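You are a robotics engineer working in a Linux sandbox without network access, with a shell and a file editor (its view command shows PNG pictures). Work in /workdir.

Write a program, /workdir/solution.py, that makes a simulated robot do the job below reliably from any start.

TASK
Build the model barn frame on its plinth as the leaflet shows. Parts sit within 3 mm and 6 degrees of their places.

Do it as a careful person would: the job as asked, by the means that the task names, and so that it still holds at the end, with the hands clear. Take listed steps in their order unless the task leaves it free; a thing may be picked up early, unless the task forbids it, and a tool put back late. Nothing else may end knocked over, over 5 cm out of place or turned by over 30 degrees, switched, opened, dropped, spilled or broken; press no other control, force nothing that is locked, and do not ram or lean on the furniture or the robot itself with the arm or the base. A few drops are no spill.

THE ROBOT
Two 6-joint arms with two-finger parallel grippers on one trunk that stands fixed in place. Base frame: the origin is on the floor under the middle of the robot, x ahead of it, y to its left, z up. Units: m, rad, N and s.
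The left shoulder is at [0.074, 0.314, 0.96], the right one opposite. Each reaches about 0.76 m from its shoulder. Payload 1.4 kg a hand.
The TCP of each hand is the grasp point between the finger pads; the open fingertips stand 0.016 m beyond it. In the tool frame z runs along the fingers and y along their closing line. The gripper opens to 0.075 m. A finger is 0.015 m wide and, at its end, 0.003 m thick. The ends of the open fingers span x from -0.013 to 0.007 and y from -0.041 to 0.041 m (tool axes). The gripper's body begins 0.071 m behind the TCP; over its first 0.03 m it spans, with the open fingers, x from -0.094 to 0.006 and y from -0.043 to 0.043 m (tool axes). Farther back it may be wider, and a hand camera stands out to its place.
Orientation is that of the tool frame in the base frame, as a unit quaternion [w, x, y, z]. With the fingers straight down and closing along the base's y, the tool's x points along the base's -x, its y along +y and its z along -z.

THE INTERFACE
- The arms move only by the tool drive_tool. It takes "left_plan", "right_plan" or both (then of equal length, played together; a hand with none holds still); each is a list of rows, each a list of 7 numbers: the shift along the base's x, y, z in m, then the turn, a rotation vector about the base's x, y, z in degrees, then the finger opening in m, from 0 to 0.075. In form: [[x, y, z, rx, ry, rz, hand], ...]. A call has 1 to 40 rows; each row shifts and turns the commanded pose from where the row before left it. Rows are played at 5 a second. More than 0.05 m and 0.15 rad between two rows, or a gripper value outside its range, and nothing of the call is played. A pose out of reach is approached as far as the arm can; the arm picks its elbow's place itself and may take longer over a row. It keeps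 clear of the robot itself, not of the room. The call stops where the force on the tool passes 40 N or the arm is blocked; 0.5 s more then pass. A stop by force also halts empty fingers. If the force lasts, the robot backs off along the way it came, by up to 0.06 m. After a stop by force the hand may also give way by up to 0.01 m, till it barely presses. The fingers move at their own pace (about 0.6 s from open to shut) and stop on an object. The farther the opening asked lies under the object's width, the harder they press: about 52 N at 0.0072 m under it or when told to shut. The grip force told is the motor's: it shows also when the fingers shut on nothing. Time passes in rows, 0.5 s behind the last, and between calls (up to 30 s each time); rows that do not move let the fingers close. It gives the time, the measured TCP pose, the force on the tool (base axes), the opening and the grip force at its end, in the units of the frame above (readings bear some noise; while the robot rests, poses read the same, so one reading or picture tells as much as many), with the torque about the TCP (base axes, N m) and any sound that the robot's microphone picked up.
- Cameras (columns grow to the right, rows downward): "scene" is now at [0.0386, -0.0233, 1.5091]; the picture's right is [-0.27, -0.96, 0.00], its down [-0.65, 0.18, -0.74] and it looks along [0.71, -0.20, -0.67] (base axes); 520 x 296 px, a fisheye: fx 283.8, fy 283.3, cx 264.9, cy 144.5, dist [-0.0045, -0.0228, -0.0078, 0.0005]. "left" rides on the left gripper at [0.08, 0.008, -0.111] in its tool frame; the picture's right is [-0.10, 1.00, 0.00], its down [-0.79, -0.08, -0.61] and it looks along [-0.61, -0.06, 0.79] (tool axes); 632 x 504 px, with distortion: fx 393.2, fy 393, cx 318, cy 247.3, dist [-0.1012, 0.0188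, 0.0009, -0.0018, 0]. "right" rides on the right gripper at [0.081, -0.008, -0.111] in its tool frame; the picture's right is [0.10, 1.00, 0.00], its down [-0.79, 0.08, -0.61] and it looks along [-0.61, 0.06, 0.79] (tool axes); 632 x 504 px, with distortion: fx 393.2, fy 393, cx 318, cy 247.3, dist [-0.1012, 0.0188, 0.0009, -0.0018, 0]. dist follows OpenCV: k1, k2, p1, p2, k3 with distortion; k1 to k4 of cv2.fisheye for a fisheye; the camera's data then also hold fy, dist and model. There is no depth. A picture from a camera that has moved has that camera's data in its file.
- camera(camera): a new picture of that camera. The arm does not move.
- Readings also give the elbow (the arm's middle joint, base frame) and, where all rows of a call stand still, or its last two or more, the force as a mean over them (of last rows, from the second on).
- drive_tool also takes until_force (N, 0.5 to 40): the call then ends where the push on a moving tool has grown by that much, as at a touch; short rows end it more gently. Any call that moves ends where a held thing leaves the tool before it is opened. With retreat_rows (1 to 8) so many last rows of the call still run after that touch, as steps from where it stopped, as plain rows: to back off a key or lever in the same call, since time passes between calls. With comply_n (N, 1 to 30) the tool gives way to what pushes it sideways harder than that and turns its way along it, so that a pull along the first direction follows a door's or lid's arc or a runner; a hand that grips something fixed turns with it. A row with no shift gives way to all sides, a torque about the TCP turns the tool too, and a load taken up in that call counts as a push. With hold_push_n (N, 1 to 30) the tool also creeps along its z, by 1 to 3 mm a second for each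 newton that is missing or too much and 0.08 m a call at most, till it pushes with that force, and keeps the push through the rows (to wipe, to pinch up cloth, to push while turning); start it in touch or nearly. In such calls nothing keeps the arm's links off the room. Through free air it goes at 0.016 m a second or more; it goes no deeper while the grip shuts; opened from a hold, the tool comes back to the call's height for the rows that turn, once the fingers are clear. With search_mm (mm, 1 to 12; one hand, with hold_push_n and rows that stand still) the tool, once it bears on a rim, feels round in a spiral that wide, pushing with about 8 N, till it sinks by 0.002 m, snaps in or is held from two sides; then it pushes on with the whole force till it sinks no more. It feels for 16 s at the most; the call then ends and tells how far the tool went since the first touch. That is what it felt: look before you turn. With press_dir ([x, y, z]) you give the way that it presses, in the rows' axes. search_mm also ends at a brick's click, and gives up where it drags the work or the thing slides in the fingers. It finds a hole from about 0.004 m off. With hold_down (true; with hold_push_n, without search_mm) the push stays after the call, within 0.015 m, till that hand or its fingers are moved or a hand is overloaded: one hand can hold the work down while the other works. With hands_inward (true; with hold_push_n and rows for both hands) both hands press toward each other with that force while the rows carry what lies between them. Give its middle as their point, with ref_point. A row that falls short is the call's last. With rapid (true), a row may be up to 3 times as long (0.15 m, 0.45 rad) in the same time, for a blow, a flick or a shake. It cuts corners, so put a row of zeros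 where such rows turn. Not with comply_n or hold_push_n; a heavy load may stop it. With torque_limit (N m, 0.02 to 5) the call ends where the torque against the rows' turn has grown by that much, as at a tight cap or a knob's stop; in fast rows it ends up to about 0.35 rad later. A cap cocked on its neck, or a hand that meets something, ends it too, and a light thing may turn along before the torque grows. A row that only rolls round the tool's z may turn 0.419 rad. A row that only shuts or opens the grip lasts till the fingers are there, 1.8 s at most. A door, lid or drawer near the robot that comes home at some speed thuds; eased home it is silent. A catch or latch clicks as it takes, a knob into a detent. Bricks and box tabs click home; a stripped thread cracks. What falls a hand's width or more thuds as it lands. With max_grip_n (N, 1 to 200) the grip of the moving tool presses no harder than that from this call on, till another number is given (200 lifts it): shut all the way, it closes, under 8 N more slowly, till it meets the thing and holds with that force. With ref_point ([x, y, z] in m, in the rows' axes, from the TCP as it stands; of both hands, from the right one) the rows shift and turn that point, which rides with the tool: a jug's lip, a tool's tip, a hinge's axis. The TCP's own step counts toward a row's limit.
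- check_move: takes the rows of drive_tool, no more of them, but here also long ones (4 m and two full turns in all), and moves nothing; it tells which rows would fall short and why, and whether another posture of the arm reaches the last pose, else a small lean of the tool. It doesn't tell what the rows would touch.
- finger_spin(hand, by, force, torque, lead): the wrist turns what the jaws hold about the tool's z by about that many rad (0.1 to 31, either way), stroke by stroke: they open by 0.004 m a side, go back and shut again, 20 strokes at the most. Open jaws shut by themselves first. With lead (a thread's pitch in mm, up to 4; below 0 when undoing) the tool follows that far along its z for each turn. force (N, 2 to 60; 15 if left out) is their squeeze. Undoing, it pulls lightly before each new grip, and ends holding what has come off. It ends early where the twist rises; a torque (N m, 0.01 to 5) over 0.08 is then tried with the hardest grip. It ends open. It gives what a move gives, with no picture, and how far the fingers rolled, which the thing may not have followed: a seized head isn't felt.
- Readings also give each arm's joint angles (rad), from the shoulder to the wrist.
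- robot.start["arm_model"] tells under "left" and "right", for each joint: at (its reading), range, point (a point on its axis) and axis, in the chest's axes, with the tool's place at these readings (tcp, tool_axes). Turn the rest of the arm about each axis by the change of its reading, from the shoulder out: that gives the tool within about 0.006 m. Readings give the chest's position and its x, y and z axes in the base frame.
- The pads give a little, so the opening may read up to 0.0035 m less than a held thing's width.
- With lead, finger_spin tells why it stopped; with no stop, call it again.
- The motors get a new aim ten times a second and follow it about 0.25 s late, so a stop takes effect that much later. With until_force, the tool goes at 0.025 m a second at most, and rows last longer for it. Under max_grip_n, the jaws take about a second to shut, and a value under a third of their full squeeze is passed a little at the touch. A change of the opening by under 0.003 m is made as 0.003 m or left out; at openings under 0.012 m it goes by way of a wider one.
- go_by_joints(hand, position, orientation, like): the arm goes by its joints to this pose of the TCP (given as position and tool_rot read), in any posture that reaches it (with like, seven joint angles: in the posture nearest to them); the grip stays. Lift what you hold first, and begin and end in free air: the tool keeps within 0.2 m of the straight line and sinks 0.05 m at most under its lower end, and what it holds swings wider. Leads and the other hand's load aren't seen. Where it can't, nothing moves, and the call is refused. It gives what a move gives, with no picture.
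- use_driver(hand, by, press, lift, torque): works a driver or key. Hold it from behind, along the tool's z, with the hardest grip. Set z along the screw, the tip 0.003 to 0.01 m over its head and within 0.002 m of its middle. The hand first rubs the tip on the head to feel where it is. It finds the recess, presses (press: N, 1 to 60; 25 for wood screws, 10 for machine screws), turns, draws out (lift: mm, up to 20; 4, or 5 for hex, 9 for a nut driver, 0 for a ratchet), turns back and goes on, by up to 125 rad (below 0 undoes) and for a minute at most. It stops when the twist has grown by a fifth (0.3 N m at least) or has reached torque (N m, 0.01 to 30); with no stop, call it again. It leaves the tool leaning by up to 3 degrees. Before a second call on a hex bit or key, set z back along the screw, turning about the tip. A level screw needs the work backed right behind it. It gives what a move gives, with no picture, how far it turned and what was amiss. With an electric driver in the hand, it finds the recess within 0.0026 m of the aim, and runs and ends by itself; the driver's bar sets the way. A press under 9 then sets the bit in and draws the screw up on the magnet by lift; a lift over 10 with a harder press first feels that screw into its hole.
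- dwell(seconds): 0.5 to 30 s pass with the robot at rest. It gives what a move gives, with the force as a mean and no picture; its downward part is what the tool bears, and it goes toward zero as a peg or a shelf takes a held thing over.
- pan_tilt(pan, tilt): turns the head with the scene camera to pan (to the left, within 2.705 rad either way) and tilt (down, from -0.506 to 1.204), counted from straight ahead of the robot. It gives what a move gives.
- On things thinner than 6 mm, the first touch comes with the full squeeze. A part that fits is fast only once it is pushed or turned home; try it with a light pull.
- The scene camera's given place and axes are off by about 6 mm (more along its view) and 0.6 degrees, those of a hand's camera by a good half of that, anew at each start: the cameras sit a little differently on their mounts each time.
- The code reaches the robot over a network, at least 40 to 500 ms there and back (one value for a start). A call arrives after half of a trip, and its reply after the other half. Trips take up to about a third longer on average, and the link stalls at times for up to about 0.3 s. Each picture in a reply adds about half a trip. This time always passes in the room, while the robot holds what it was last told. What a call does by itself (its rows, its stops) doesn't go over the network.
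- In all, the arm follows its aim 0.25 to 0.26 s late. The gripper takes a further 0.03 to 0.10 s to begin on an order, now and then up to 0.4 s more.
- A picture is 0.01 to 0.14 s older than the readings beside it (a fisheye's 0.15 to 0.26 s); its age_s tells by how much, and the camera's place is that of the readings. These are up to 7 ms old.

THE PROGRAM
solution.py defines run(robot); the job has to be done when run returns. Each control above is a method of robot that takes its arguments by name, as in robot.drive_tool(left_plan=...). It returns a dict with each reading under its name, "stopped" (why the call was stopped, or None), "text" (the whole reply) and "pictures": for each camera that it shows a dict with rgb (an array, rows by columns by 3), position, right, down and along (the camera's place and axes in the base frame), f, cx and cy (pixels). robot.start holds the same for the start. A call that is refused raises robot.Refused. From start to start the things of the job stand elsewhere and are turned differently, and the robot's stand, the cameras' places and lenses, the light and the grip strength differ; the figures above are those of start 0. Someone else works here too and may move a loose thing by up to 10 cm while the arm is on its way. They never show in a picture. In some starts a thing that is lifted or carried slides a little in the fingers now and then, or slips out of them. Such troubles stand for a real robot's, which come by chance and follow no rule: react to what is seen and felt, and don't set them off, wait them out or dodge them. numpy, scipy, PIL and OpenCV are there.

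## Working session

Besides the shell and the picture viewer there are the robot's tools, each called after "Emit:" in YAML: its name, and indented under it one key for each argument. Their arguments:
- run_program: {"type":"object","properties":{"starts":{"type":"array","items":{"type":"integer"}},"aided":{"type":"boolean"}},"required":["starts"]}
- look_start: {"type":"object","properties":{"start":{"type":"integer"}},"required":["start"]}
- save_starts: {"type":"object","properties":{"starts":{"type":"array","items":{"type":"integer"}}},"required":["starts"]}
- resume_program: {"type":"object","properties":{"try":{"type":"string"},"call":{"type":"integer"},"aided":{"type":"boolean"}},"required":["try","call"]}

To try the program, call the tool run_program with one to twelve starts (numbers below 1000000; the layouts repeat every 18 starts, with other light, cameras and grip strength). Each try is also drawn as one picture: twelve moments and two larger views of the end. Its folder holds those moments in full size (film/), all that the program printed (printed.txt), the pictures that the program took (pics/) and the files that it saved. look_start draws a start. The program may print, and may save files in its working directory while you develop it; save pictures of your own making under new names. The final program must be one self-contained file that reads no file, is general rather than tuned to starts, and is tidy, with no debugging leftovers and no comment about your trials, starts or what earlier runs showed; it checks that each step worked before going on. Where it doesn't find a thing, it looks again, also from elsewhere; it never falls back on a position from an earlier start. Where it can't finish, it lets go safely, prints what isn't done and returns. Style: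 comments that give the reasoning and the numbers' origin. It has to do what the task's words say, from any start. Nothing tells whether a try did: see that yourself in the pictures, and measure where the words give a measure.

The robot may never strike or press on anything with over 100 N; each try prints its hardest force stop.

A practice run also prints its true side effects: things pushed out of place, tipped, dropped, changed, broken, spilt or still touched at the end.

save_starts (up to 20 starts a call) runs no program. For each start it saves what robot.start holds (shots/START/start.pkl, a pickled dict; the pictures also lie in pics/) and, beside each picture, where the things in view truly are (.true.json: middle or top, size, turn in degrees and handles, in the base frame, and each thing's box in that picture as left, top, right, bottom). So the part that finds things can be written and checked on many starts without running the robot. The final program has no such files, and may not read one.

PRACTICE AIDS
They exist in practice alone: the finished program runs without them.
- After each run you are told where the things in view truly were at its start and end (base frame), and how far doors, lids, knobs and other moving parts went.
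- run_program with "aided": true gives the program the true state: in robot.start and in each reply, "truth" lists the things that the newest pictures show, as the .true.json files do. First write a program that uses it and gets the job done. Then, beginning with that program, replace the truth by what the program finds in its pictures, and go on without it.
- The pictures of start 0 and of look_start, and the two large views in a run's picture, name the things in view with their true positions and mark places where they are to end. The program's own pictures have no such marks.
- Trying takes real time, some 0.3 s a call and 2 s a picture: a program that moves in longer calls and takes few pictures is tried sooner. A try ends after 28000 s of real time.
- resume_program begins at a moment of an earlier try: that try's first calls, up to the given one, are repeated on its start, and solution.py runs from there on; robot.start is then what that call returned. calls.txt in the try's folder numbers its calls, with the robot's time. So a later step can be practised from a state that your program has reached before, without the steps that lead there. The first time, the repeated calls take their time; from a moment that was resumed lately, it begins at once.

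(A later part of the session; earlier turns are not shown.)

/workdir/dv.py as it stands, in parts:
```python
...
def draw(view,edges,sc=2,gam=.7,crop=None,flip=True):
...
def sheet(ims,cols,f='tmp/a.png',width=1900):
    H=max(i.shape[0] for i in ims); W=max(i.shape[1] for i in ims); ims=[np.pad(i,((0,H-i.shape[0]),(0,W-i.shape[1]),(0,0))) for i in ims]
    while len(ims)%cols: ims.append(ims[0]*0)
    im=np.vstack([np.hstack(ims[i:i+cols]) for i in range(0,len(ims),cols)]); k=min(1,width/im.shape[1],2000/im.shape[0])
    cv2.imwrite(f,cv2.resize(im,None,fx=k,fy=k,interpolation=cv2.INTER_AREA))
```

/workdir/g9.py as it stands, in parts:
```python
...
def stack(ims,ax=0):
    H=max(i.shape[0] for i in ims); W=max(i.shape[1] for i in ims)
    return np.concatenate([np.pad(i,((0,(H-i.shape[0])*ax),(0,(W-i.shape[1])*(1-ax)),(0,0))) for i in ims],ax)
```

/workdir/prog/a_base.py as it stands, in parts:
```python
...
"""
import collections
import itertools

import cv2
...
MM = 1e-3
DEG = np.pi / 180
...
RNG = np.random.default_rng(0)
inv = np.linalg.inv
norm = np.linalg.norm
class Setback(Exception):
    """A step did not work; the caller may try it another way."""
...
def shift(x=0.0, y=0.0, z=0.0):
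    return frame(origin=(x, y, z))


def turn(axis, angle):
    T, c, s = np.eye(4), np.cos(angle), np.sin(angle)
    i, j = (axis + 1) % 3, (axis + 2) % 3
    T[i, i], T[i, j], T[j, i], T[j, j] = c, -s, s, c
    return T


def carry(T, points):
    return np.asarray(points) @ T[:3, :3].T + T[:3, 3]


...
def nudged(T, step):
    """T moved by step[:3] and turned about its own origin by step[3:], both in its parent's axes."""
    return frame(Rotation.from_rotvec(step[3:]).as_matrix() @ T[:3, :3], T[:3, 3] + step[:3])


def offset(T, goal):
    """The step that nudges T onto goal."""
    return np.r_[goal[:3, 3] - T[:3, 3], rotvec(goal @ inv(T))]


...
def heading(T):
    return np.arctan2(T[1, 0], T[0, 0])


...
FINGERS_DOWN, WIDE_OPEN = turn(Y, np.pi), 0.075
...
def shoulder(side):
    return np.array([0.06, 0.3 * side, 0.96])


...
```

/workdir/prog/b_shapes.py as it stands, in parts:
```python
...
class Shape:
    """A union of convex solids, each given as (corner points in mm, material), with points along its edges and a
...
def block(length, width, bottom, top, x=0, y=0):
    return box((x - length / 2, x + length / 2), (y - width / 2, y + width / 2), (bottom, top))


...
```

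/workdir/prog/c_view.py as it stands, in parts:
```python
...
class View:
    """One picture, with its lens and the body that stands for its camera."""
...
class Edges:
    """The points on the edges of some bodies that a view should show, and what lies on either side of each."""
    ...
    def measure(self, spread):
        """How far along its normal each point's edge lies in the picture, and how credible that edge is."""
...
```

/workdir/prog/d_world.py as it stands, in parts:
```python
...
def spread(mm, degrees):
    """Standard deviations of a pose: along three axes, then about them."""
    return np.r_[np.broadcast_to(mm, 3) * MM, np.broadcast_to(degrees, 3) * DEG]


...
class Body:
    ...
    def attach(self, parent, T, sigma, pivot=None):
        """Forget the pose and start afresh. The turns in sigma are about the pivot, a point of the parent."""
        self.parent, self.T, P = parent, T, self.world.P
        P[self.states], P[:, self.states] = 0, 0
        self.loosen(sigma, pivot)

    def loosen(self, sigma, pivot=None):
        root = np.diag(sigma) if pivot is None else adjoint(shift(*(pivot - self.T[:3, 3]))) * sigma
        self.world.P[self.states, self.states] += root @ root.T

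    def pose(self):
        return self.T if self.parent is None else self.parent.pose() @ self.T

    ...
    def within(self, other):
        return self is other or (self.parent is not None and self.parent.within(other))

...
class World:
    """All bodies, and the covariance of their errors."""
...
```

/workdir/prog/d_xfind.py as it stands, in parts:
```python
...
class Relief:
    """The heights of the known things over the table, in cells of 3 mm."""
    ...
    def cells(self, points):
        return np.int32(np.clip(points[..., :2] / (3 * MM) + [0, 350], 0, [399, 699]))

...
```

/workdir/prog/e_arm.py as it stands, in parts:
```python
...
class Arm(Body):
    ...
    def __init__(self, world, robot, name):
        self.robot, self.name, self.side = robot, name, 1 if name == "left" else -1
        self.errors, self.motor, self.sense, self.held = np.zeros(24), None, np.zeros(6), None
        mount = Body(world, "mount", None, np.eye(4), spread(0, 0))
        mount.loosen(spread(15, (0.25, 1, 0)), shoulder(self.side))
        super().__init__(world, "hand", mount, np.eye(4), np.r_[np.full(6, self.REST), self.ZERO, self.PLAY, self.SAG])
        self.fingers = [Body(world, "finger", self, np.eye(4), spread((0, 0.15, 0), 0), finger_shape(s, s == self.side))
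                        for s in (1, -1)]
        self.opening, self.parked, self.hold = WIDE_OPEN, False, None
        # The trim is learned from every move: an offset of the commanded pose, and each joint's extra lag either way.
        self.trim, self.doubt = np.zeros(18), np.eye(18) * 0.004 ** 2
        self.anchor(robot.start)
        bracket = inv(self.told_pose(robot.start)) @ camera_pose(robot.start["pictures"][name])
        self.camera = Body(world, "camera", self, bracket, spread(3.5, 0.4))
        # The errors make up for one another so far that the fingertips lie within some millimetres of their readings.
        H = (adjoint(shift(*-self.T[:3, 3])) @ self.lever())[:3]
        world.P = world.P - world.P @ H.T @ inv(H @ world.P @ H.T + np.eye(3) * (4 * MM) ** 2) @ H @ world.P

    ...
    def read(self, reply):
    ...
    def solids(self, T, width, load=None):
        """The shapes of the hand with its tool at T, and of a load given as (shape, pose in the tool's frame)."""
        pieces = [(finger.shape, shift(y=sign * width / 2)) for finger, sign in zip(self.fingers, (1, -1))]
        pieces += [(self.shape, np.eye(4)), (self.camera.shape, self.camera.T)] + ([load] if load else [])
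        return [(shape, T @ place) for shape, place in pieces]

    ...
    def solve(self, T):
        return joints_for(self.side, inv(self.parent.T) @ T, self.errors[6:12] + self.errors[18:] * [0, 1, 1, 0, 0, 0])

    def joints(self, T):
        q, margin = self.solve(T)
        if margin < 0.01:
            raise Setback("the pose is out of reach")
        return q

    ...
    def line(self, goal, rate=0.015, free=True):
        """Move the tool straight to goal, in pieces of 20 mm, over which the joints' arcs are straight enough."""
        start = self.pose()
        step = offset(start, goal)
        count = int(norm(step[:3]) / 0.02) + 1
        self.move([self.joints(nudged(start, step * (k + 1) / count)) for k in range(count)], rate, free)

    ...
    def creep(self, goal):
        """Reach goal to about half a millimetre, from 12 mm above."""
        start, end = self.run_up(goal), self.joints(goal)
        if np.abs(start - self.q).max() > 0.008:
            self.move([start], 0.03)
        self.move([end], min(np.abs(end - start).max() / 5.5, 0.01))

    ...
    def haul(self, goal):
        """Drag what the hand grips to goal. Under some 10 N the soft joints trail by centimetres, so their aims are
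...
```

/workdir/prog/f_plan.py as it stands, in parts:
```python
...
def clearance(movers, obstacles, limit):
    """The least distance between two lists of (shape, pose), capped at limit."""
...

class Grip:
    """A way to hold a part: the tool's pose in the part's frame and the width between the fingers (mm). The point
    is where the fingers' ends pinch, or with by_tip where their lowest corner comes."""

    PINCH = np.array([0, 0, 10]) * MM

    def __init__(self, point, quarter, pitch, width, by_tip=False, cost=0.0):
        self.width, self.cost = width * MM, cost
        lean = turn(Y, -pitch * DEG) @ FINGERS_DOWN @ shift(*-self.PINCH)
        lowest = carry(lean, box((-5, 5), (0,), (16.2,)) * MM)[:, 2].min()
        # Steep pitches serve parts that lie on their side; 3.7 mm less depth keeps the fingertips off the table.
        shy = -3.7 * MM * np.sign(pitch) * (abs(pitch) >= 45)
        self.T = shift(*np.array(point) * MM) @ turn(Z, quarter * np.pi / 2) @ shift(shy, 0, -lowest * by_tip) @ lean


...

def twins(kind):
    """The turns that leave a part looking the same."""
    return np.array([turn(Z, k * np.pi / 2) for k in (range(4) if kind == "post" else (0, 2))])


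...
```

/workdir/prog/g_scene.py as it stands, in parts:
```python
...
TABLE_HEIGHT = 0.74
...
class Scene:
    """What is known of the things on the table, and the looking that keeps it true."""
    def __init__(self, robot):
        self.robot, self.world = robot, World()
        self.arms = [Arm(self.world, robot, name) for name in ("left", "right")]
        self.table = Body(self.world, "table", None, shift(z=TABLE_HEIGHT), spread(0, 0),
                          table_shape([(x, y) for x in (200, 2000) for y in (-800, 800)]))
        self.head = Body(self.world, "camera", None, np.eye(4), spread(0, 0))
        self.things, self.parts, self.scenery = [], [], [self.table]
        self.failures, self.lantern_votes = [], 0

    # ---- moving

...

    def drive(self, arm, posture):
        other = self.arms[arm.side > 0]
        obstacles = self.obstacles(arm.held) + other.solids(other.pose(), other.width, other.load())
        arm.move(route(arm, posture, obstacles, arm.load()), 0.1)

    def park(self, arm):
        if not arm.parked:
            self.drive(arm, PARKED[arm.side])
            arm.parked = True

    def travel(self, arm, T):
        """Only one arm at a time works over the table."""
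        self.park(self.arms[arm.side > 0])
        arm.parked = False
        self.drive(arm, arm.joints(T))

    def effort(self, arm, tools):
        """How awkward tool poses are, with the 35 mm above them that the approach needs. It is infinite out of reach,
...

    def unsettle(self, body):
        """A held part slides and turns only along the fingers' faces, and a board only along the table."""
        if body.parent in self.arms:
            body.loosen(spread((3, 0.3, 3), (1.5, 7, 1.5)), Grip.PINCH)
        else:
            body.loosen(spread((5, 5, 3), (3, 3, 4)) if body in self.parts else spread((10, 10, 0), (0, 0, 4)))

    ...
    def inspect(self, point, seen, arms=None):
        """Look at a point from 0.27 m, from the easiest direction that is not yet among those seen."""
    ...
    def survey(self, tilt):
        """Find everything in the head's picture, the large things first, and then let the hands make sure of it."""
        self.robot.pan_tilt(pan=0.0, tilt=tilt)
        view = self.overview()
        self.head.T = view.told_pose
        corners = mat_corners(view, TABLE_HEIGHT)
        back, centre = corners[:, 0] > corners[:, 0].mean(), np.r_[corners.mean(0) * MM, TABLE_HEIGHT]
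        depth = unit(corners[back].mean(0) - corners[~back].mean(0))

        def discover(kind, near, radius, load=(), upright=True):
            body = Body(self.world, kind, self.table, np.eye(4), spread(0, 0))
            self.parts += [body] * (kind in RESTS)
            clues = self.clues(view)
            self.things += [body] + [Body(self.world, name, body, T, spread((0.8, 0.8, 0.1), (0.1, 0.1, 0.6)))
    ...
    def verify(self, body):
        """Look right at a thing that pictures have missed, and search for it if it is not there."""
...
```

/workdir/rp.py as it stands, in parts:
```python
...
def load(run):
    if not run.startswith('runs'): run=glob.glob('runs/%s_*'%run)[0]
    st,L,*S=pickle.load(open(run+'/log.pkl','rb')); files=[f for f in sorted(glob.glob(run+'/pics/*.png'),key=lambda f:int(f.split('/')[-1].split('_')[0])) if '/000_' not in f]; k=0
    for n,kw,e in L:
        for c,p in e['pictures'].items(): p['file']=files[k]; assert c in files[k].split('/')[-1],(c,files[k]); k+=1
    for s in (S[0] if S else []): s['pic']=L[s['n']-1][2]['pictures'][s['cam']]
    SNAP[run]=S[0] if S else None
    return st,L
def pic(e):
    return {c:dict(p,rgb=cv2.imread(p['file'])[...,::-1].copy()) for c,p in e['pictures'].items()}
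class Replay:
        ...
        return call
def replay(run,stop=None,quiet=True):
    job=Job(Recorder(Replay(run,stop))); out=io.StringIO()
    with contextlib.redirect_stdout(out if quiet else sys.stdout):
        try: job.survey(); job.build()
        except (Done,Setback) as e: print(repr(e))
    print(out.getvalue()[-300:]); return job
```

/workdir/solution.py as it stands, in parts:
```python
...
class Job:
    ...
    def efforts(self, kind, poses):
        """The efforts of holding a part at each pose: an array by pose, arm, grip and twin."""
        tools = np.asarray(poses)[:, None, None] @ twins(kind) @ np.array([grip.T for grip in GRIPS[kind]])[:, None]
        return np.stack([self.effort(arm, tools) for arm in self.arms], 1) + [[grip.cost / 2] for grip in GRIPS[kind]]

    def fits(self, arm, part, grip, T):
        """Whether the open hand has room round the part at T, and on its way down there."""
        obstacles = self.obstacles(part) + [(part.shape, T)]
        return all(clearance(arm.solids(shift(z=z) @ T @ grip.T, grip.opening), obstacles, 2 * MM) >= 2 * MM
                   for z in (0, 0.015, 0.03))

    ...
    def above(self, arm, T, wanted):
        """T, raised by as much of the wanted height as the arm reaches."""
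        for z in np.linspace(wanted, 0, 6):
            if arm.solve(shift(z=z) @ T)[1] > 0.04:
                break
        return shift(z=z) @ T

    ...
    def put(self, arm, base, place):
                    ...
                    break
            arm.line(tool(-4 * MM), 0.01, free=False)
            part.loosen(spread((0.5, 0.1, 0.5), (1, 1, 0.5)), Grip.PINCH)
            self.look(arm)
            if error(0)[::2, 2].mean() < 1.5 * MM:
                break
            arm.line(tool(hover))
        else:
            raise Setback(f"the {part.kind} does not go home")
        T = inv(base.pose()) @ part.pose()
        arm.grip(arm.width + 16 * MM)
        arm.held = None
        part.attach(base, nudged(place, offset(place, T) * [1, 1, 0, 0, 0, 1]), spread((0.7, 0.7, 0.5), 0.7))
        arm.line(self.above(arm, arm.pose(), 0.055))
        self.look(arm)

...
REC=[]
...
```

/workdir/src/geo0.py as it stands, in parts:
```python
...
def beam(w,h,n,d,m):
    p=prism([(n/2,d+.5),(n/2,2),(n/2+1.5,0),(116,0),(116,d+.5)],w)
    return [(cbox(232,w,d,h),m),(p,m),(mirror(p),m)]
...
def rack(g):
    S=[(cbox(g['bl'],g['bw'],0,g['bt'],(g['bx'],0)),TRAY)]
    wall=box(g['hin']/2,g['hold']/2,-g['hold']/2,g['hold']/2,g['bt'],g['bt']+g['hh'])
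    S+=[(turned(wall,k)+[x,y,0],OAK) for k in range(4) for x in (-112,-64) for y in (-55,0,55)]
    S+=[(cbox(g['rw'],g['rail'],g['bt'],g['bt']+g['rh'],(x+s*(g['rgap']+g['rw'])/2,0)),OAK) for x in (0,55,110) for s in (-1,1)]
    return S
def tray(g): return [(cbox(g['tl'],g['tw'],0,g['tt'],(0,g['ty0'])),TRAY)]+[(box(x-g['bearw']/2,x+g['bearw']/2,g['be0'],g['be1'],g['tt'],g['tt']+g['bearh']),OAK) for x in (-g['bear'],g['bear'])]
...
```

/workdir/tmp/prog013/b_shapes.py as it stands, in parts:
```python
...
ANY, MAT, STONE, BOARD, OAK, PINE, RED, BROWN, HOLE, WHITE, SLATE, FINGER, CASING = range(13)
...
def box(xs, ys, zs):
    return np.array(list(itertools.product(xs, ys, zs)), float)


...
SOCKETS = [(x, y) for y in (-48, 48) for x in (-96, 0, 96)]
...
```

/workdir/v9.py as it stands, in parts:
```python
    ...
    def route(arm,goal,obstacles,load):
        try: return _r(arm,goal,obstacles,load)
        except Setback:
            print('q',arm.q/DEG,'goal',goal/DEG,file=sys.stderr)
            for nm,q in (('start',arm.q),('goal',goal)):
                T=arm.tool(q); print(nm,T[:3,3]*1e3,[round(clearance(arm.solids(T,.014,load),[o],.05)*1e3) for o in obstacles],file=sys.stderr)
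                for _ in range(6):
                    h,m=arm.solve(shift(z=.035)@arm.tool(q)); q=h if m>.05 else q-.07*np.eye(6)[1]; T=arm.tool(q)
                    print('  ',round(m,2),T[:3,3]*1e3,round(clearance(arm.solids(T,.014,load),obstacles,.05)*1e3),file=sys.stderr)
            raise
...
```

```bash
cd /workdir; python3 - <<'EOF'
import re
p='prog/f_plan.py'; s=open(p).read()
a=s.index('class Grip:'); b=s.index('def twins')
s=s[:a]+'''# A way to hold a part: the tool's pose in the part's frame, the width between the fingers, and a cost.
Grip = collections.namedtuple("Grip", "T width cost")
PINCH = np.array([0, 0, 10]) * MM


def grip_at(point, quarter, pitch, width, by_tip=False, cost=0.0):
    """The point is where the fingers' ends pinch, or with by_tip where their lowest corner comes."""
    lean = turn(Y, -pitch * DEG) @ FINGERS_DOWN @ shift(*-PINCH)
    lowest = carry(lean, box((-5, 5), (0,), (16.2,)) * MM)[:, 2].min()
    # Steep pitches serve parts that lie on their side; 3.7 mm less depth keeps the fingertips off the table.
    shy = -3.7 * MM * np.sign(pitch) * (abs(pitch) >= 45)
    return Grip(shift(*np.array(point) * MM) @ turn(Z, quarter * np.pi / 2) @ shift(shy, 0, -lowest * by_tip) @ lean,
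                width * MM, cost)


def beam_grips(width, tip):
    """Best 30 mm past the middle: clear of the middle truss, and with the beam's own middle in view. The others are
    for when the arm does not reach that far, or something lies beside the beam."""
    return [grip_at((x, 0, tip + higher), 0, pitch, width, True, (cost + higher) / 2) for pitch in PITCHES
            for x, cost in ((30, 0), (-35, 1), (65, 3), (-60, 4)) for higher in (0, 3)]


# Posts are held near the top, a truss by its cheeks, which shows the camera its face, and the lantern by its eaves.
PITCHES = list(range(-40, 41, 10))
STEEP = PITCHES + [sign * pitch for sign in (1, -1) for pitch in (45, 50, 55, 60, 75, 90, 105, 120)]
GRIPS = {"post": [grip_at((0, 0, 80), 0, pitch, 14) for pitch in STEEP],
         "plate": beam_grips(14, 2.6), "purlin": beam_grips(10, 4), "ridge": beam_grips(12, 8),
         "truss": [grip_at((0, 0, 61), 1, pitch, 24, True) if abs(pitch) < 70 else grip_at((0, 0, 67), 1, pitch, 24)
                   for pitch in STEEP],
         "lantern": [grip_at((0, 0, 33), k, pitch, 30) for k in (0, 1) for pitch in STEEP],
         "plinth": [grip_at((0, y, z), k, pitch, 30, True) for y in (-48, 48) for k, z in ((0, 17), (1, 24.5))
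                    for pitch in PITCHES]}


'''+s[b:]
open(p,'w').write(s)

p='prog/e_arm.py'; s=open(p).read()
s=s.replace("self.opening, self.parked, self.hold = WIDE_OPEN, False, None","self.opening, self.parked = WIDE_OPEN, False")
open(p,'w').write(s)

p='prog/g_scene.py'; s=open(p).read()
s=s.replace('''        if body.parent in self.arms:
            body.loosen(spread((3, 0.3, 3), (1.5, 7, 1.5)), Grip.PINCH)
''','''        if body.parent in self.arms:
            body.loosen(spread((3, 0.3, 3), (1.5, 7, 1.5)) * min(1 + body.misses, 3), PINCH)
''')
s=s.replace('''        self.head.T = view.told_pose
''','''        self.things, self.parts, self.scenery = [], [], [self.table]
        self.head.attach(None, view.told_pose, spread(0, 0))
        self.table.attach(None, shift(z=TABLE_HEIGHT), spread(0, 0))
''')
s=s.replace('''    def drive(self, arm, posture):''','''    def inset(self, points):
        """How far points lie inside the table's rim."""
        sides = self.table.shape.planes[0][np.abs(self.table.shape.planes[0][:, 2]) < 0.5]
        return -(carry(inv(self.table.pose()), points) @ sides[:, :3].T + sides[:, 3]).max(-1)

    def drive(self, arm, posture):''')
s=s.replace('''    def unsettle(self, body):''','''    def watch(self, arm, *bodies):
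        """Look, and insist that the bodies are where they are thought to be."""
        for _ in range(2):
            self.look(arm)
            missed = [body.kind for body in bodies if body.misses]
            if not missed:
                return
        raise Setback(f"the {missed[0]} is not where it was")

    def unsettle(self, body):''')
open(p,'w').write(s)
EOF
cat > prog/j_job.py <<'EOF'


# ---------------------------------------------------------------------------------------------------- the job

Seat = collections.namedtuple("Seat", "kind step place")
# One pick and put: the part's twin to take, the pose to leave it in, and the fingers' opening for either.
Leg = collections.namedtuple("Leg", "cost part arm grip twin taking target leaving arrives")

# The leaflet's steps, as poses on the plinth (x, y, z in mm, quarter turns). The heights add up from the sockets' floor.
SEATS = [Seat(kind, step, shift(x * MM, y * MM, z * MM) @ turn(Z, quarter * np.pi / 2))
         for step, (kind, spots, z, quarter) in enumerate([
             ("post", SOCKETS, 14, 0), ("plate", [(0, -48), (0, 48)], 110, 0), ("truss", [(-96, 0), (0, 0), (96, 0)], 120, 1),
             ("purlin", [(0, -38), (0, 38)], 154, 0), ("ridge", [(0, 0)], 180, 0), ("lantern", [(0, 0)], 193, 0)])
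         for x, y in spots]
# How far a part sinks from its first possible touch to its seat (mm).
DEPTH = {"post": 16, "plate": 19, "truss": 9, "purlin": 9, "ridge": 9, "lantern": 9}
# Pegs, sockets and slots centre the other parts, but nothing locates these two lengthwise.
SLIDING = ("purlin", "ridge")
SLAB = Shape([(block(240, 140, 0, 14), STONE)], spacing=8 * MM)


class Job(Scene):
    def __init__(self, robot):
        super().__init__(robot)
        self.attempt, self.tries = None, collections.Counter()

    # ---- planning

    def efforts(self, kind, poses, grips=None):
        """The efforts of holding a part at each pose: an array by pose, arm, grip and twin."""
        grips = grips or GRIPS[kind]
        tools = np.asarray(poses)[:, None, None] @ twins(kind) @ np.array([grip.T for grip in grips])[:, None]
        return np.stack([self.effort(arm, tools) for arm in self.arms], 1) + [[grip.cost] for grip in grips]

    def room(self, arm, part, grip, T):
        """The widest useful opening with which the hand gets down round the part at T, or 0 if there is none."""
        obstacles = self.obstacles(part) + [(part.shape, T)]
        for opening in grip.width + np.array([16, 11, 7]) * MM:
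            if all(clearance(arm.solids(shift(z=z) @ T @ grip.T, opening), obstacles, 1.5 * MM) >= 1.5 * MM
                   for z in (0, 0.015, 0.03)):
                return opening
        return 0

    def stops(self, part):
        """Poses in which the part may be set down: on the table or the tray, where it is flat for 15 mm round."""
        relief = Relief(self.table, [body for body in self.things + self.scenery[1:] if body is not part])
        poses = []
        for axis, angle in RESTS[part.kind] * (1200 // len(RESTS[part.kind])):
            rest = turn(axis, angle * DEG)
            outline = carry(rest, part.shape.outline)
            low, high = outline.min(0), outline.max(0)
            T = shift(*RNG.uniform((0.2, -0.5), (0.65, 0.5))) @ turn(Z, RNG.uniform(0, 2 * np.pi))
            ground = carry(T, box(*(np.arange(low[k] - 0.015, high[k] + 0.017, 0.004) for k in (X, Y)), (0,)))
            heights = relief.heights[tuple(relief.cells(ground).T)]
            if np.ptp(heights) < 1 * MM and heights[0] < 0.01 and self.inset(carry(self.table.pose(), ground)).min() > 0.02:
                poses.append(self.table.pose() @ shift(z=heights[0] - low[Z]) @ T @ rest)
        return poses

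    def plan(self, part, goals, stops=()):
        """The first leg of the cheapest chain of grips that takes the part to one of the goals, if need be by way of
        stops, where it is set down and taken anew. None if there is no such chain."""
        poses, grips, turns, openings = [part.pose(), *stops, *goals], GRIPS[part.kind], twins(part.kind), {}
        if part.parent in self.arms:
            grips = grips + [Grip(inv(part.T), part.parent.width, 0)]
        table = self.efforts(part.kind, poses, grips).reshape(len(poses), -1, len(turns))
        if part.parent in self.arms:
            present = 0, (self.arms.index(part.parent) + 1) * len(grips) - 1, 0
            table[0], table[present], openings[present] = np.inf, 0, 0
        while True:
            # Costs to go, for ever more legs. Room for the hand is costly to check, so only the best chain's is.
            best, togo = table.min(2), [np.r_[np.full(len(stops) + 1, np.inf), np.zeros(len(goals))]]
            while len(togo) < 4 and togo[-1][0] == np.inf:
                togo.append((best + (best + togo[-1][:, None]).min(0)).min(1))
            if togo[-1][0] == np.inf:
                return None
            chain, here = [], 0
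            for rest in togo[-2::-1]:
                there, hold = np.unravel_index((best[here] + best + rest[:, None]).argmin(), best.shape)
                chain += [(k, hold, table[k, hold].argmin()) for k in (here, there)]
                here = there
            unchecked = [link for link in chain if link not in openings]
            for k, hold, twin in unchecked:
                arm, grip = self.arms[hold // len(grips)], grips[hold % len(grips)]
                opening = openings[k, hold, twin] = self.room(arm, part, grip, poses[k] @ turns[twin])
                table[k, hold, twin] += 0.3 * (16 - (opening - grip.width) / MM) if opening else np.inf
            if not unchecked:
                (_, hold, take), (k, _, leave) = chain[:2]
                return Leg(togo[-1][0] + 5 * len(chain), part, self.arms[hold // len(grips)], grips[hold % len(grips)],
                           turns[take], openings[chain[0]], poses[k] @ turns[leave], openings[chain[1]], len(chain) == 2)

    # ---- the plinth

    def plinth_cost(self, poses):
        """How hard the parts are to place with the plinth at each of the poses; 14 stands for a regrip."""
        total = 0
        for kind, _, place in self.open_seats():
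            taking = self.efforts(kind, [part.pose() for part in self.parts if part.kind == kind]).min(3)
            placing = self.efforts(kind, poses @ place).min(3)
            direct = np.minimum((taking + placing[:, None]).min((2, 3)), 14).mean(1)
            total = total + (direct + np.minimum(placing.min((1, 2)), 30) / 2) * (0.3 if kind == "post" else 1)
        return total

    def drag_plan(self):
        """The arms reach the roof only on a plinth that stands near, between the boards. Returns the leg that drags
        it there, or None if it stands well enough."""
        plinth, here = self.plinth, self.plinth.pose()
        others = [(body.shape, body.pose()) for body in self.things + self.scenery[1:] if not body.within(plinth)]
        boards = [(body.shape, body.pose()) for body in (self.rack, self.tray)]
        middle = (self.rack.middle() + self.tray.middle())[Y] / 2
        poses = [shift(x, middle + y, here[Z, 3]) @ turn(Z, heading(here) + a * DEG) for x in np.arange(0.32, 0.53, 0.015)
                 for y in np.arange(-0.09, 0.091, 0.015) for a in np.arange(-90, 90, 7.5)]
        poses = [T for T in poses if self.inset(carry(T, SLAB.outline)).min() > 0.008
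                 and clearance([(SLAB, T)], boards, 0.015) >= 0.015]
        steps = np.array([offset(here, T) for T in [here] + poses])
        cost = self.plinth_cost(np.array([here] + poses)) + 6 * steps.any(1) + 10 * norm(steps[:, :3], axis=1) + 2 * abs(steps[:, 5])
        # On its way it keeps 5 mm from everything, or at least does not come closer than it is.
        gaps = [clearance([(SLAB, here)], [other], 6 * MM) - 1 * MM for other in others]
        for k in np.argsort(cost)[:(cost < cost[0]).sum()]:
            way = [nudged(here, steps[k] * f) for f in np.linspace(0, 1, 10)]
            if all(gap < -1 * MM or clearance([(SLAB, T) for T in way], [other], gap) >= gap for other, gap in zip(others, gaps)):
                holds = self.efforts("plinth", way[::3]).max(0)
                for side, index, turned in zip(*np.unravel_index(np.argsort(holds, None)[:np.isfinite(holds).sum()], holds.shape)):
                    arm, grip, twin = self.arms[side], GRIPS["plinth"][index], twins("plinth")[turned]
                    opening = min(self.room(arm, plinth, grip, T @ twin) for T in way[::3])
                    if opening:
                        return Leg(cost[k], plinth, arm, grip, twin, opening, way[-1], opening, True)
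        return None

    def drag(self, leg):
        """The plinth weighs about as much as a hand may lift, so it slides, gripped by a middle socket."""
        arm, plinth = leg.arm, self.plinth
        self.reach(leg)
        self.close(leg, 60)
        held = inv(arm.pose()) @ plinth.pose()
        try:
            arm.haul(leg.target @ inv(held))
        finally:
            T = inv(self.table.pose()) @ arm.pose() @ held
            plinth.attach(self.table, shift(*T[:2, 3]) @ turn(Z, heading(T)), spread((4, 4, 0), (0, 0, 2)))
        arm.grip(leg.leaving)
        arm.line(self.above(arm, arm.pose(), 0.05))
        self.watch(arm, plinth)

    # ---- handling

    def above(self, arm, T, wanted):
        """T, raised by as much of the wanted height as the arm reaches."""
        for z in np.linspace(wanted, 0, 8):
            if arm.solve(shift(z=z) @ T)[1] > 0.04:
                break
        return shift(z=z) @ T

    def reach(self, leg):
        """Bring the open fingers round the part: first 6 mm over its top, until the picture shows them in line."""
        arm, part = leg.arm, leg.part
        planned = part.pose() @ leg.twin @ leg.grip.T
        self.attempt = arm, planned

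        def tool():
            T = part.pose() @ leg.twin @ leg.grip.T
            if norm(offset(planned, T) * [1, 1, 1, 0.1, 0.1, 0.1]) > 0.025:
                raise Setback(f"the {part.kind} lies otherwise than it seemed")
            return T

        top = carry(part.pose(), part.shape.outline)[:, Z].max()
        rise = np.clip(top + 6 * MM - carry(planned, [0, 0, 0.018])[Z], 0.012, 0.06)
        arm.opening = leg.taking
        self.travel(arm, self.above(arm, planned, rise + 0.04))
        self.watch(arm, part)
        for _ in range(3):
            arm.creep(shift(z=-0.012) @ self.above(arm, tool(), rise + 0.012))
            self.watch(arm, part)
            if norm(offset(arm.pose(), tool())[:2]) < 1.5 * MM:
                break
        arm.line(tool())
        self.watch(arm, part)
        if norm(offset(arm.pose(), tool())[:3]) > 6 * MM:
            raise Setback(f"the fingers did not get round the {part.kind}")

    def close(self, leg, force):
        leg.arm.grip(0, force)
        if abs(leg.arm.width - leg.grip.width) > 4 * MM:
            leg.part.misses = 2
            raise Setback(f"the grip missed the {leg.part.kind}")

    def pick(self, leg):
        arm, part = leg.arm, leg.part
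        self.reach(leg)
        self.close(leg, 40)
        # The fingers centre the part and square it to their faces.
        ideal = inv(leg.grip.T)
        step = offset(ideal, inv(arm.pose()) @ part.pose() @ leg.twin)
        part.attach(arm, nudged(ideal, step * [1, 0, 1, 0, 1, 0]), spread((0.7, 0.2, 0.7), (1, 0.7, 0.7)), PINCH)
        arm.held = part
        arm.line(self.above(arm, arm.pose(), 0.035))
        self.watch(arm, part)

    def put(self, leg, base):
        """Set the held part down on the base: hover until the picture shows it in line, lower it, and let go only
        when the picture shows it home."""
        arm, part, seating = leg.arm, leg.part, base is not self.table
        place, corners = inv(base.pose()) @ leg.target, box(*zip(part.shape.low, part.shape.high))
        hover, bias = ((DEPTH[part.kind] + 6) if seating else 15) * MM, np.zeros(3)
        watched = (part, self.plinth) if seating else ()
        self.attempt = arm, leg.target @ inv(part.T)

        def tool(z):
            return shift(*bias[:2], z) @ base.pose() @ place @ inv(part.T)

        def error():
            """Of the four corners that are to be lowest."""
            wanted = carry(base.pose() @ place, corners)
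            return (carry(part.pose(), corners) - wanted)[np.argsort(wanted[:, Z])[:4]]

        def lower():
            # The soft arm presses a few newtons for each 3 mm of extra aim, which gets a part past a chamfer.
            for depth in (4, 7, 10):
                arm.line(shift(*-error().mean(0)[:2] * (depth > 4)) @ tool(-depth * MM), 0.01, free=False)
                part.loosen(spread((0.5, 0.1, 0.5), (1, 1, 0.5)), PINCH)
                self.watch(arm, *watched)
                if error()[:, Z].mean() < 1.5 * MM and error()[:, Z].max() < 3 * MM:
                    return True
            return False

        arm.joints(tool(hover + 0.012))
        self.travel(arm, self.above(arm, tool(hover + 0.012), 0.018))
        self.watch(arm, *watched)
        for attempt in range(4):
            for _ in range(5 if seating else 1):
                arm.creep(tool(hover))
                self.watch(arm, *watched)
                if norm((error() - bias)[:, :2], axis=1).max() < 1 * MM:
                    break
            home = lower()
            along = error().mean(0) @ leg.target[:3, X] * (seating and part.kind in SLIDING)
            if not seating or (home and abs(along) < (0.9 + 0.3 * attempt) * MM):
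                break
            bias -= 0.6 * along * leg.target[:3, X]
            arm.line(tool(hover))
        else:
            raise Setback(f"the {part.kind} does not go home")

        # Let go, it settles into its seat, and keeps only the offsets that the seat leaves free.
        step = offset(place, inv(base.pose()) @ part.pose())
        free = [1, 1, 0, 0, 0, 1] if not seating else [part.kind in SLIDING, 0, 0, 0, 0, 0]
        arm.grip(leg.leaving)
        arm.held = None
        part.attach(base, nudged(place, step * free), spread((0.7, 0.7, 0.5), 0.7) * (1 if seating else 2))
        arm.line(self.above(arm, arm.pose(), 0.055))
        self.watch(arm, part)

    def recover(self):
        """After a setback: note a part that has gone, open a hand that holds none, and get clear upward."""
        self.failures += [self.attempt] * bool(self.attempt)
        for arm in self.arms:
            part = arm.held
            if part and arm.width < 4 * MM:
                part.attach(self.table, shift(*carry(inv(self.table.pose()), part.middle())[:2]), spread(0, 0))
                arm.held, part.lost = None, True
            if not arm.held and arm.opening == 0:
                arm.grip(arm.width + 14 * MM)
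            if self.attempt and self.attempt[0] is arm:
                self.attempt = None
                arm.line(self.above(arm, arm.pose(), 0.04))

    # ---- the order of work

    def occupant(self, seat, slack):
        """The part that sits in a seat, to the task's 3 mm and 6 degrees times the slack."""
        for part in self.parts:
            if part.kind == seat.kind and not part.lost and part.parent not in self.arms:
                for T in self.plinth.pose() @ seat.place @ twins(part.kind):
                    apart = norm(part.middle() - carry(T, part.shape.middle)) / (3 * MM)
                    if max(apart, norm(offset(T, part.pose())[3:]) / (6 * DEG)) < slack:
                        return part
        return None

    def occupants(self):
        """A part that was just placed has to sit well within the tolerance, or it is placed again, though not for
        ever. One that bears well seated parts cannot be far off, whatever the pictures make of it."""
        found, top = [], None
        for seat in SEATS[::-1]:
            part = self.occupant(seat, 2)
            if part and top in (None, seat.step):
                part = self.occupant(seat, min(0.55 + 0.15 * self.tries[part], 1) if part.kind in SLIDING else 0.9)
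                top = seat.step if part else top
            found.insert(0, part)
        return found

    def open_seats(self):
        return [seat for seat, part in zip(SEATS, self.occupants()) if not part]

    def confirm(self):
        """Make sure of all that pictures have missed: the boards first, since what stands on them goes with them."""
        for body in sorted(self.things, key=lambda body: body in self.parts):
            if (body.lost or body.misses >= 2) and body.parent not in self.arms:
                self.verify(body)

    def next_leg(self):
        """The leg to go next and the body to leave the part on, or None when all seats are filled."""
        placed, seats = self.occupants(), self.open_seats()
        if not seats:
            return None
        loose = [part for part in self.parts if part not in placed]
        kind = seats[0].kind
        # Far seats first, so that the camera need not look past what is built.
        near = shoulder(1 if self.rack.middle()[Y] > self.tray.middle()[Y] and kind in ("post", "truss") else -1)
        goals = sorted((self.plinth.pose() @ seat.place for seat in seats if seat.kind == kind),
                       key=lambda T: -norm((T[:3, 3] - near)[:2]))
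        base = self.plinth
        if kind == "lantern":
            base = next(part for part in placed if part and part.kind == "ridge")
            goals[0][:2, 3] = base.middle()[:2]

        # What is in a hand comes first, then what lies astray on the plinth, from the top down.
        def astray(part):
            return (np.abs(carry(inv(self.plinth.pose()) @ part.pose(), part.shape.outline))[:, :2] < SLAB.high[:2]).all(1).any()

        urgent = [arm.held for arm in self.arms if arm.held] or sorted(filter(astray, loose), key=lambda p: -p.middle()[Z])[:1]
        choice = [part for part in urgent or loose if part.kind == kind and not (urgent and part.misses)]
        for stopping in (False, True):
            for targets in [goals] if urgent else [[goal] for goal in goals]:
                legs = [self.plan(part, targets, self.stops(part) if stopping else ()) for part in choice]
                legs = [leg for leg in legs if leg]
                if legs:
                    leg = min(legs, key=lambda leg: leg.cost + 20 * norm((leg.part.middle() - shoulder(leg.arm.side))[:2]))
                    return leg, base if leg.arrives else self.table
        leg = self.plan(urgent[0], self.stops(urgent[0])) if urgent else self.drag_plan()
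        if not leg:
            raise Setback(f"no hand can bring a {kind} to its place")
        return leg, self.table

    def advance(self):
        """Do the next thing that is needed. Returns whether there was any."""
        self.attempt = None
        if not any(arm.held for arm in self.arms):
            self.confirm()
        leg = self.drag_plan() if self.tries[self.plinth] < 3 and set(self.tries) <= {self.plinth} else None
        leg, base = (leg, self.table) if leg else self.next_leg() or (None, None)
        if leg:
            self.tries[leg.part] += 1
            if leg.part is self.plinth:
                self.drag(leg)
            else:
                if not leg.arm.held:
                    self.pick(leg)
                self.put(leg, base)
        return bool(leg)

    def orient(self):
        """The head sees the whole table at a tilt of 1.05 rad; if that picture misleads, others are tried."""
        for tilt in (1.05, 0.95, 1.15):
            try:
                self.survey(tilt)
                return self.confirm()
            except Setback as setback:
                print("Looking again:", setback)
        raise Setback("the parts cannot all be found")

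    def build(self):
        self.orient()
        setbacks, seen = 0, []
        # 15 legs would do; the limits only end a job that gets nowhere.
        while setbacks < 20 and sum(self.tries.values()) < 60:
            try:
                if self.attempt or setbacks:
                    pass
                if self.advance():
                    seen = []
                elif len(seen) < 2:
                    self.inspect(self.plinth.middle() + [0, 0, 0.13], seen)
                else:
                    return
            except Setback as setback:
                print("Setback:", setback)
                setbacks += 1
                with contextlib.suppress(Setback):
                    self.recover()
        raise Setback("too much has gone wrong")

    def withdraw(self):
        """Set down what a hand still holds, and take the hands away."""
        for arm in sorted(self.arms, key=lambda arm: arm.parked):
            for _ in range(3):
                try:
                    leg = arm.held and self.plan(arm.held, self.stops(arm.held))
                    if leg:
                        self.put(leg, self.table)
                    self.park(arm)
                    break
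                except Setback as setback:
                    print("Setback:", setback)
                    with contextlib.suppress(Setback):
                        self.recover()


def run(robot):
    job = Job(robot)
    try:
        job.build()
        print("The frame is built.")
    except (Setback, robot.Refused) as reason:
        missing = collections.Counter(seat.kind for seat in (job.open_seats() if job.parts else SEATS))
        print(f"Not finished: {reason}. Not in place:", ", ".join(f"{count} x {kind}" for kind, count in missing.items()))
    job.withdraw()
EOF
python3 - <<'EOF'
p='/workdir/prog/j_job.py'; s=open(p).read()
s=s.replace('''                if self.attempt or setbacks:
                    pass
''','')
open(p,'w').write(s)
p='/workdir/prog/a_base.py'; s=open(p).read()
s=s.replace("import collections\n","import collections\nimport contextlib\n")
open(p,'w').write(s)
EOF
cat > prog/z_dev.py <<'EOF'
# ---- DEV
import pickle,sys,time,traceback,os,io
np.set_printoptions(suppress=True,linewidth=220,precision=1)
SNAPS=[]; REC=[]; JOB=[]
class Recorder:
    def __init__(s,robot): s.r=robot; s.start=robot.start; s.Refused=robot.Refused; s.log=[]; s.truth=robot.start.get('truth'); s.npic=0; REC[:]=[s]
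    def __getattr__(s,name):
        def call(**kw):
            r=getattr(s.r,name)(**kw)
            e={k:v for k,v in r.items() if k!='pictures'}
            e['pictures']={c:{k:v for k,v in p.items() if k!='rgb'} for c,p in r.get('pictures',{}).items()}
            s.log.append((name,kw,e))
            if name=='camera': s.truth=r.get('truth'); s.npic+=1
            if r.get('stopped'): print('!STOP',len(s.log),r['stopped'])
            if 'sound' in r['text'] or 'hear' in r['text']: print('!SOUND',len(s.log),[l[:60] for l in r['text'].split('\n') if 'sound' in l or 'hear' in l])
            return {k:v for k,v in r.items() if k!='truth'}
        return call
def rep(res): return ' '.join('%s:%d/%.2f'%(b.kind[:4],n,s) for b,(n,s) in res.items() if n>40)
LAST={}
_obs=World.observe
def observe(self,view,bodies,scenery):
    res=_obs(self,view,bodies,scenery); LAST.update(res=res,bodies=bodies,scenery=scenery); return res
World.observe=observe
def snap(view,fits):
    r=REC[0]; c=list(r.log[-1][2]['pictures'])[0]
    SNAPS.append(dict(n=len(r.log),cam=c,eye=view.camera.pose(),things=[(b.kind,b.pose(),b.parent.kind if b.parent else None,tuple(fits.get(b,(0,0)))) for b in [*LAST['bodies'],*LAST['scenery']]]))
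_look=Scene.look
def look(self,arm):
    f=sys._getframe(1); T=arm.pose(); Th=arm.held and arm.held.T
    while f.f_code.co_name in('watch','lower'): f=f.f_back
    view=_look(self,arm); L=f.f_locals; out='%3d %s %-5s d%s'%(len(self.robot.log),arm.name[0],f.f_code.co_name[:5],offset(T,arm.pose())[:3]*1e3)
    ed=Edges(view,LAST['bodies'],LAST['scenery']); w=ed.measure(.8)[1]; res={b:((ed.owner==k).sum(),w[ed.owner==k].sum()/max((ed.owner==k).sum(),1)) for k,b in enumerate(LAST['bodies'])}
    snap(view,res); part=L.get('part')
    if part is not None:
        if arm.held and 'place' in L:
            g=L['base'].pose()@L['place']; e=offset(g,part.pose()); out+=' err%s%s'%(e[:3]*1e3,e[3:]/DEG)
        elif 'place' in L:
            e=offset(L['place'],inv(L['base'].pose())@part.pose()); out+=' SET%s%s'%(e[:3]*1e3,e[3:]/DEG)
        elif not arm.held and 'leg' in L:
            e=offset(part.pose()@L['leg'].twin@L['leg'].grip.T,arm.pose()); out+=' err%s%s'%(e[:3]*1e3,e[3:]/DEG)
        if Th is not None and arm.held: e=offset(Th,arm.held.T); out+=' slip%s%s'%(e[:3]*1e3,e[3:]/DEG)
        out+=' %s:%d/%.2f'%(part.kind,*res.get(part,(0,0)))
    low={b:v for b,v in res.items() if v[1]<.45}
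    print(out,'low',rep(low) if part is not None else rep(res)); return view
Scene.look=look
def traced(cls,name,say):
    f=getattr(cls,name)
    def g(self,*a,**k):
        t=time.process_time()
        try: r=f(self,*a,**k)
        except Setback as e: print('  x',name,e); raise
        s=say(self,r,*a,**k)
        if s: print(s,'(%.1fs)'%(time.process_time()-t))
        return r
    setattr(cls,name,g)
def pose_text(T): return '%s yaw %.0f up %s'%(T[:3,3]*1e3,heading(T)/DEG,np.round(T[2,:3],1))
def leg_text(leg): return '%s %s cost %.1f pitch %.0f open %.0f/%.0f to %s %s'%(leg.part.kind,leg.arm.name,leg.cost,np.arccos(-leg.grip.T[2,2])/DEG,(leg.taking-leg.grip.width)*1e3,(leg.leaving-leg.grip.width)*1e3,pose_text(leg.target),'' if leg.arrives else 'STOP')
traced(Job,'next_leg',lambda s,r:r and 'LEG '+leg_text(r[0]))
traced(Job,'drag_plan',lambda s,r:'DRAG from '+pose_text(s.plinth.pose())+(' '+leg_text(r) if r else ' none'))
traced(Scene,'guess',lambda s,r,b,*a,**k:'guess %s %s'%(b.kind,pose_text(b.pose())))
traced(Scene,'adopt',lambda s,r,b,*a,**k:'adopt %s %s %s'%(b.kind,r,pose_text(b.pose())))
traced(Scene,'verify',lambda s,r,b:'!verified %d %s %s'%(len(s.robot.log),b.kind,pose_text(b.pose())) if s.tries else 'verified %s %s'%(b.kind,pose_text(b.pose())))
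_rec=Job.recover
def recover(self): print('!at',len(self.robot.log)); _rec(self)
Job.recover=recover
_init=Job.__init__
def init(self,robot): JOB[:]=[self]; _init(self,robot)
Job.__init__=init
_run=run
def run(robot):
    r=Recorder(robot); t=time.process_time(); out=io.StringIO()
    try:
        with contextlib.redirect_stdout(out): _run(r)
    except Exception as e:
        print('FAIL',repr(e)[:150],[(f.name,f.lineno) for f in traceback.extract_tb(e.__traceback__)])
    finally:
        job=JOB[0]; text=out.getvalue()
        print(*[l[:110] for l in text.split('\n') if l[:1]=='!' or l[:4] in('Setb','Look','Not ','The ')][:24],sep='\n')
        print('calls',len(r.log),'pics',r.npic,'legs',sum(job.tries.values()),'cpu %.0f'%(time.process_time()-t))
        if not os.environ.get('REPLAY'):
            open('log.txt','w').write(text); pickle.dump((r.start,r.log,SNAPS),open('log.pkl','wb'))
        else: LAST['text']=text
EOF
python3 - <<'EOF'
p='/workdir/rp.py'; s=open(p).read()
a=s.index('def replay')
s=s[:a]+'''def replay(run_,stop=None,tail=600):
    try: run(Replay(run_,stop))
    except Done: pass
    print(LAST['text'][-tail:]); return JOB[0]
'''
open(p,'w').write(s)
EOF
./mk.sh; ls runs | tr '\n' ' '; cat v7.py
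```

```text
002_start1 003_start1 004_start9 005_start9 006_start9 007_start9 008_start9 009_start9 010_start1 011_start1 012_start0 012_start17 012_start8 012_start9 013_start0 013_start1 013_start10 013_start14 013_start16 013_start17 013_start18 013_start19 013_start21 013_start3 013_start4 013_start9 014_start11 014_start12 014_start13 014_start15 014_start2 014_start5 014_start6 014_start7 014_start8 exec(open('sn.py').read())
def mat_outline(view):
    like=view.likeness(view.image)
    mat=cv2.morphologyEx(np.uint8((like.argmax(0)==MAT)&(like[MAT]>2)),cv2.MORPH_OPEN,np.ones((5,5)))
    n,labels,stats,_=cv2.connectedComponentsWithStats(mat)
    v,u=np.nonzero(np.isin(labels,1+np.nonzero(stats[1:,4]>2000)[0]))
    rays=view.rays(np.c_[u,v]); eye=view.camera.pose()[:3,3]
    pts=(eye+rays*((.74-eye[2])/rays[:,2:]))[:,:2]*1e3
    return np.percentile(pts,[.1,99.9],axis=0)
ims=[]
NM={'barn plinth':'plinth','wall plate':'plate','roof purlin':'purlin','ridge beam':'ridge','roof lantern':'lantern','roof truss':'truss','barn post':'post'}
for r in sorted(glob.glob('runs/01[34]_*'))[int(sys.argv[1])::2]:
    st,L=load(r); e=[e for n,_,e in L if n=='camera' and 'scene' in e['pictures']][0]; p=pic(e)['scene']; t0=time.time()
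    w=World(); v=View(p,Body(w,'camera',None,camera_pose(p),spread(0,0)))
    rob=types.SimpleNamespace(start=st); arms=[Arm(w,rob,n) for n in ('left','right')]
    k=[i for i,l in enumerate(L) if l[0]=='pan_tilt'][0]
    for a in arms: a.read(L[k][2])
    (x0,y0),(x1,y1)=mat_outline(v)
    table=Body(w,'table',None,shift(z=.74),spread(0,0),Shape([(box((x0+5,2000),(y0+5,y1-5),(-20,0)),MAT)],.02)); things=[]
    Z0=spread(0,0); out='%d %d %d '%(x0,y0,y1); hands=[b for a in arms for b in (a,*a.fingers)]
    def locate(kind,kids=(),upright=True):
        global out
        b=Body(w,kind,table,np.eye(4),Z0); fam=[b]+[Body(w,k,b,T,Z0) for k,T in kids]
        sc,P=find(fam,[Clues(v,table,[table]+things+hands)],Relief(table,things if kind in RESTS else []),upright)
        b.T=P[0]; out+=' %s %.2f'%(kind[:4],sc[0])
        d=[norm(carry(b.pose(),b.shape.middle)-t['centre'])*1e3 for t in e['truth'] if NM.get(t['name'])==kind]
        if d: out+='/%d'%min(d)
        return fam
    things+=locate('leaflet')
    table.shape=Shape([(box((x0+5,760),(y0+5,y1-5),(-20,0)),MAT)],.02)
    things+=locate('tray',[('plate',shift(0,y*MM,.017)) for y in (111,67)])[:1]
    things+=locate('plinth')
    things+=locate('rack',[('post',shift(x*MM,y*MM,.008)) for x,y in HOLDERS]+[('truss',shift(x*MM,0,.008)@turn(Z,np.pi/2)) for x in RAILS])
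    for k in ('purlin','purlin','ridge','plate','plate'): things+=locate(k)
    things+=locate('lantern',upright=False)
    print(r[5:],out,'up %.1f'%things[-1].T[2,2],flush=True)
    ims.append(draw(v,Edges(v,things,[table]),2,crop=(90,0,440,230)))
sheet(ims,3,'tmp/a%s.png'%sys.argv[1])
```

```bash
cd /workdir; cat > w1.py <<'EOF'
exec(open('rp.py').read())
NM={'barn plinth':'plinth','wall plate':'plate','roof purlin':'purlin','ridge beam':'ridge','roof lantern':'lantern','roof truss':'truss','barn post':'post'}
ims=[]
for r in sorted(glob.glob('runs/01[34]_*'))[int(sys.argv[1])::2]:
    st,L=load(r); e=[e for n,_,e in L if n=='camera' and 'scene' in e['pictures']][0]; t0=time.time()
    rob=types.SimpleNamespace(start=st,pan_tilt=lambda **k:0,camera=lambda **k:dict(pictures=pic(e)))
    job=Job(rob); k=[i for i,l in enumerate(L) if l[0]=='pan_tilt'][0]
    for a in job.arms: a.read(L[k][2]); a.parked=True
    job.inspect=lambda *a:0
    with contextlib.redirect_stdout(io.StringIO()): job.survey(1.05)
    out=''
    for b in job.things:
        d=[norm(b.middle()-t['centre'])*1e3 for t in e['truth'] if NM.get(t['name'])==b.kind]
        if d and b.kind not in('post','truss'): out+=' %s %d'%(b.kind[:4],min(d))
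    print(r[5:],out,'up %.1f'%job.things[-1].T[2,2],'%.0fs'%(time.time()-t0),flush=True)
    v=View(pic(e)['scene'],job.head); ims.append(draw(v,Edges(v,job.things+job.scenery[1:],[job.table]),2,crop=(90,0,440,230)))
sheet(ims,3,'tmp/a%s.png'%sys.argv[1])
EOF
(python3 w1.py 0 > tmp/o0 2>&1 &  python3 w1.py 1 > tmp/o1 2>&1; wait); cat tmp/o0 tmp/o1
```

```text
013_start0  plin 10 purl 9 purl 9 ridg 9 plat 13 plat 10 lant 213 up 0.1 6s
013_start10  plin 5 purl 7 purl 8 ridg 14 plat 6 plat 8 lant 291 up 0.1 6s
013_start16  plin 15 purl 11 purl 12 ridg 15 plat 11 plat 12 lant 256 up 0.1 6s
013_start18  plin 19 purl 18 purl 14 ridg 14 plat 13 plat 17 lant 8 up 1.0 6s
013_start21  plin 14 purl 14 purl 10 ridg 7 plat 6 plat 12 lant 262 up 0.1 6s
013_start4  plin 13 purl 14 purl 15 ridg 17 plat 18 plat 18 lant 20 up 1.0 6s
014_start11  plin 16 purl 16 purl 17 ridg 18 plat 17 plat 16 lant 527 up 0.1 7s
014_start13  plin 12 purl 14 purl 13 ridg 15 plat 14 plat 13 lant 13 up 0.1 6s
014_start2  plin 6 purl 4 purl 6 ridg 4 plat 6 plat 5 lant 7 up 0.1 6s
014_start6  plin 10 purl 14 purl 10 ridg 11 plat 10 plat 10 lant 14 up 0.1 6s
014_start8  plin 13 purl 13 purl 12 ridg 21 plat 13 plat 11 lant 247 up 0.1 6s
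013_start1  plin 2 purl 3 purl 3 ridg 3 plat 4 plat 4 lant 185 up 0.1 7s
013_start14  plin 5 purl 3 purl 3 ridg 3 plat 6 plat 4 lant 198 up 0.1 6s
013_start17  plin 10 purl 11 purl 12 ridg 12 plat 11 plat 10 lant 335 up 0.1 6s
013_start19  plin 9 purl 10 purl 11 ridg 11 plat 10 plat 10 lant 16 up 1.0 6s
013_start3  plin 14 purl 19 purl 19 ridg 20 plat 18 plat 11 lant 248 up 0.1 6s
013_start9  plin 11 purl 13 purl 10 ridg 13 plat 13 plat 12 lant 12 up 1.0 7s
014_start12  plin 11 purl 12 purl 12 ridg 12 plat 12 plat 12 lant 14 up 0.1 6s
014_start15  plin 8 purl 9 purl 11 ridg 10 plat 8 plat 17 lant 12 up 0.1 6s
014_start5  plin 13 purl 11 purl 8 ridg 9 plat 10 plat 9 lant 8 up 0.1 6s
014_start7  plin 12 purl 11 purl 10 ridg 10 plat 12 plat 10 lant 7 up 0.1 6s
```

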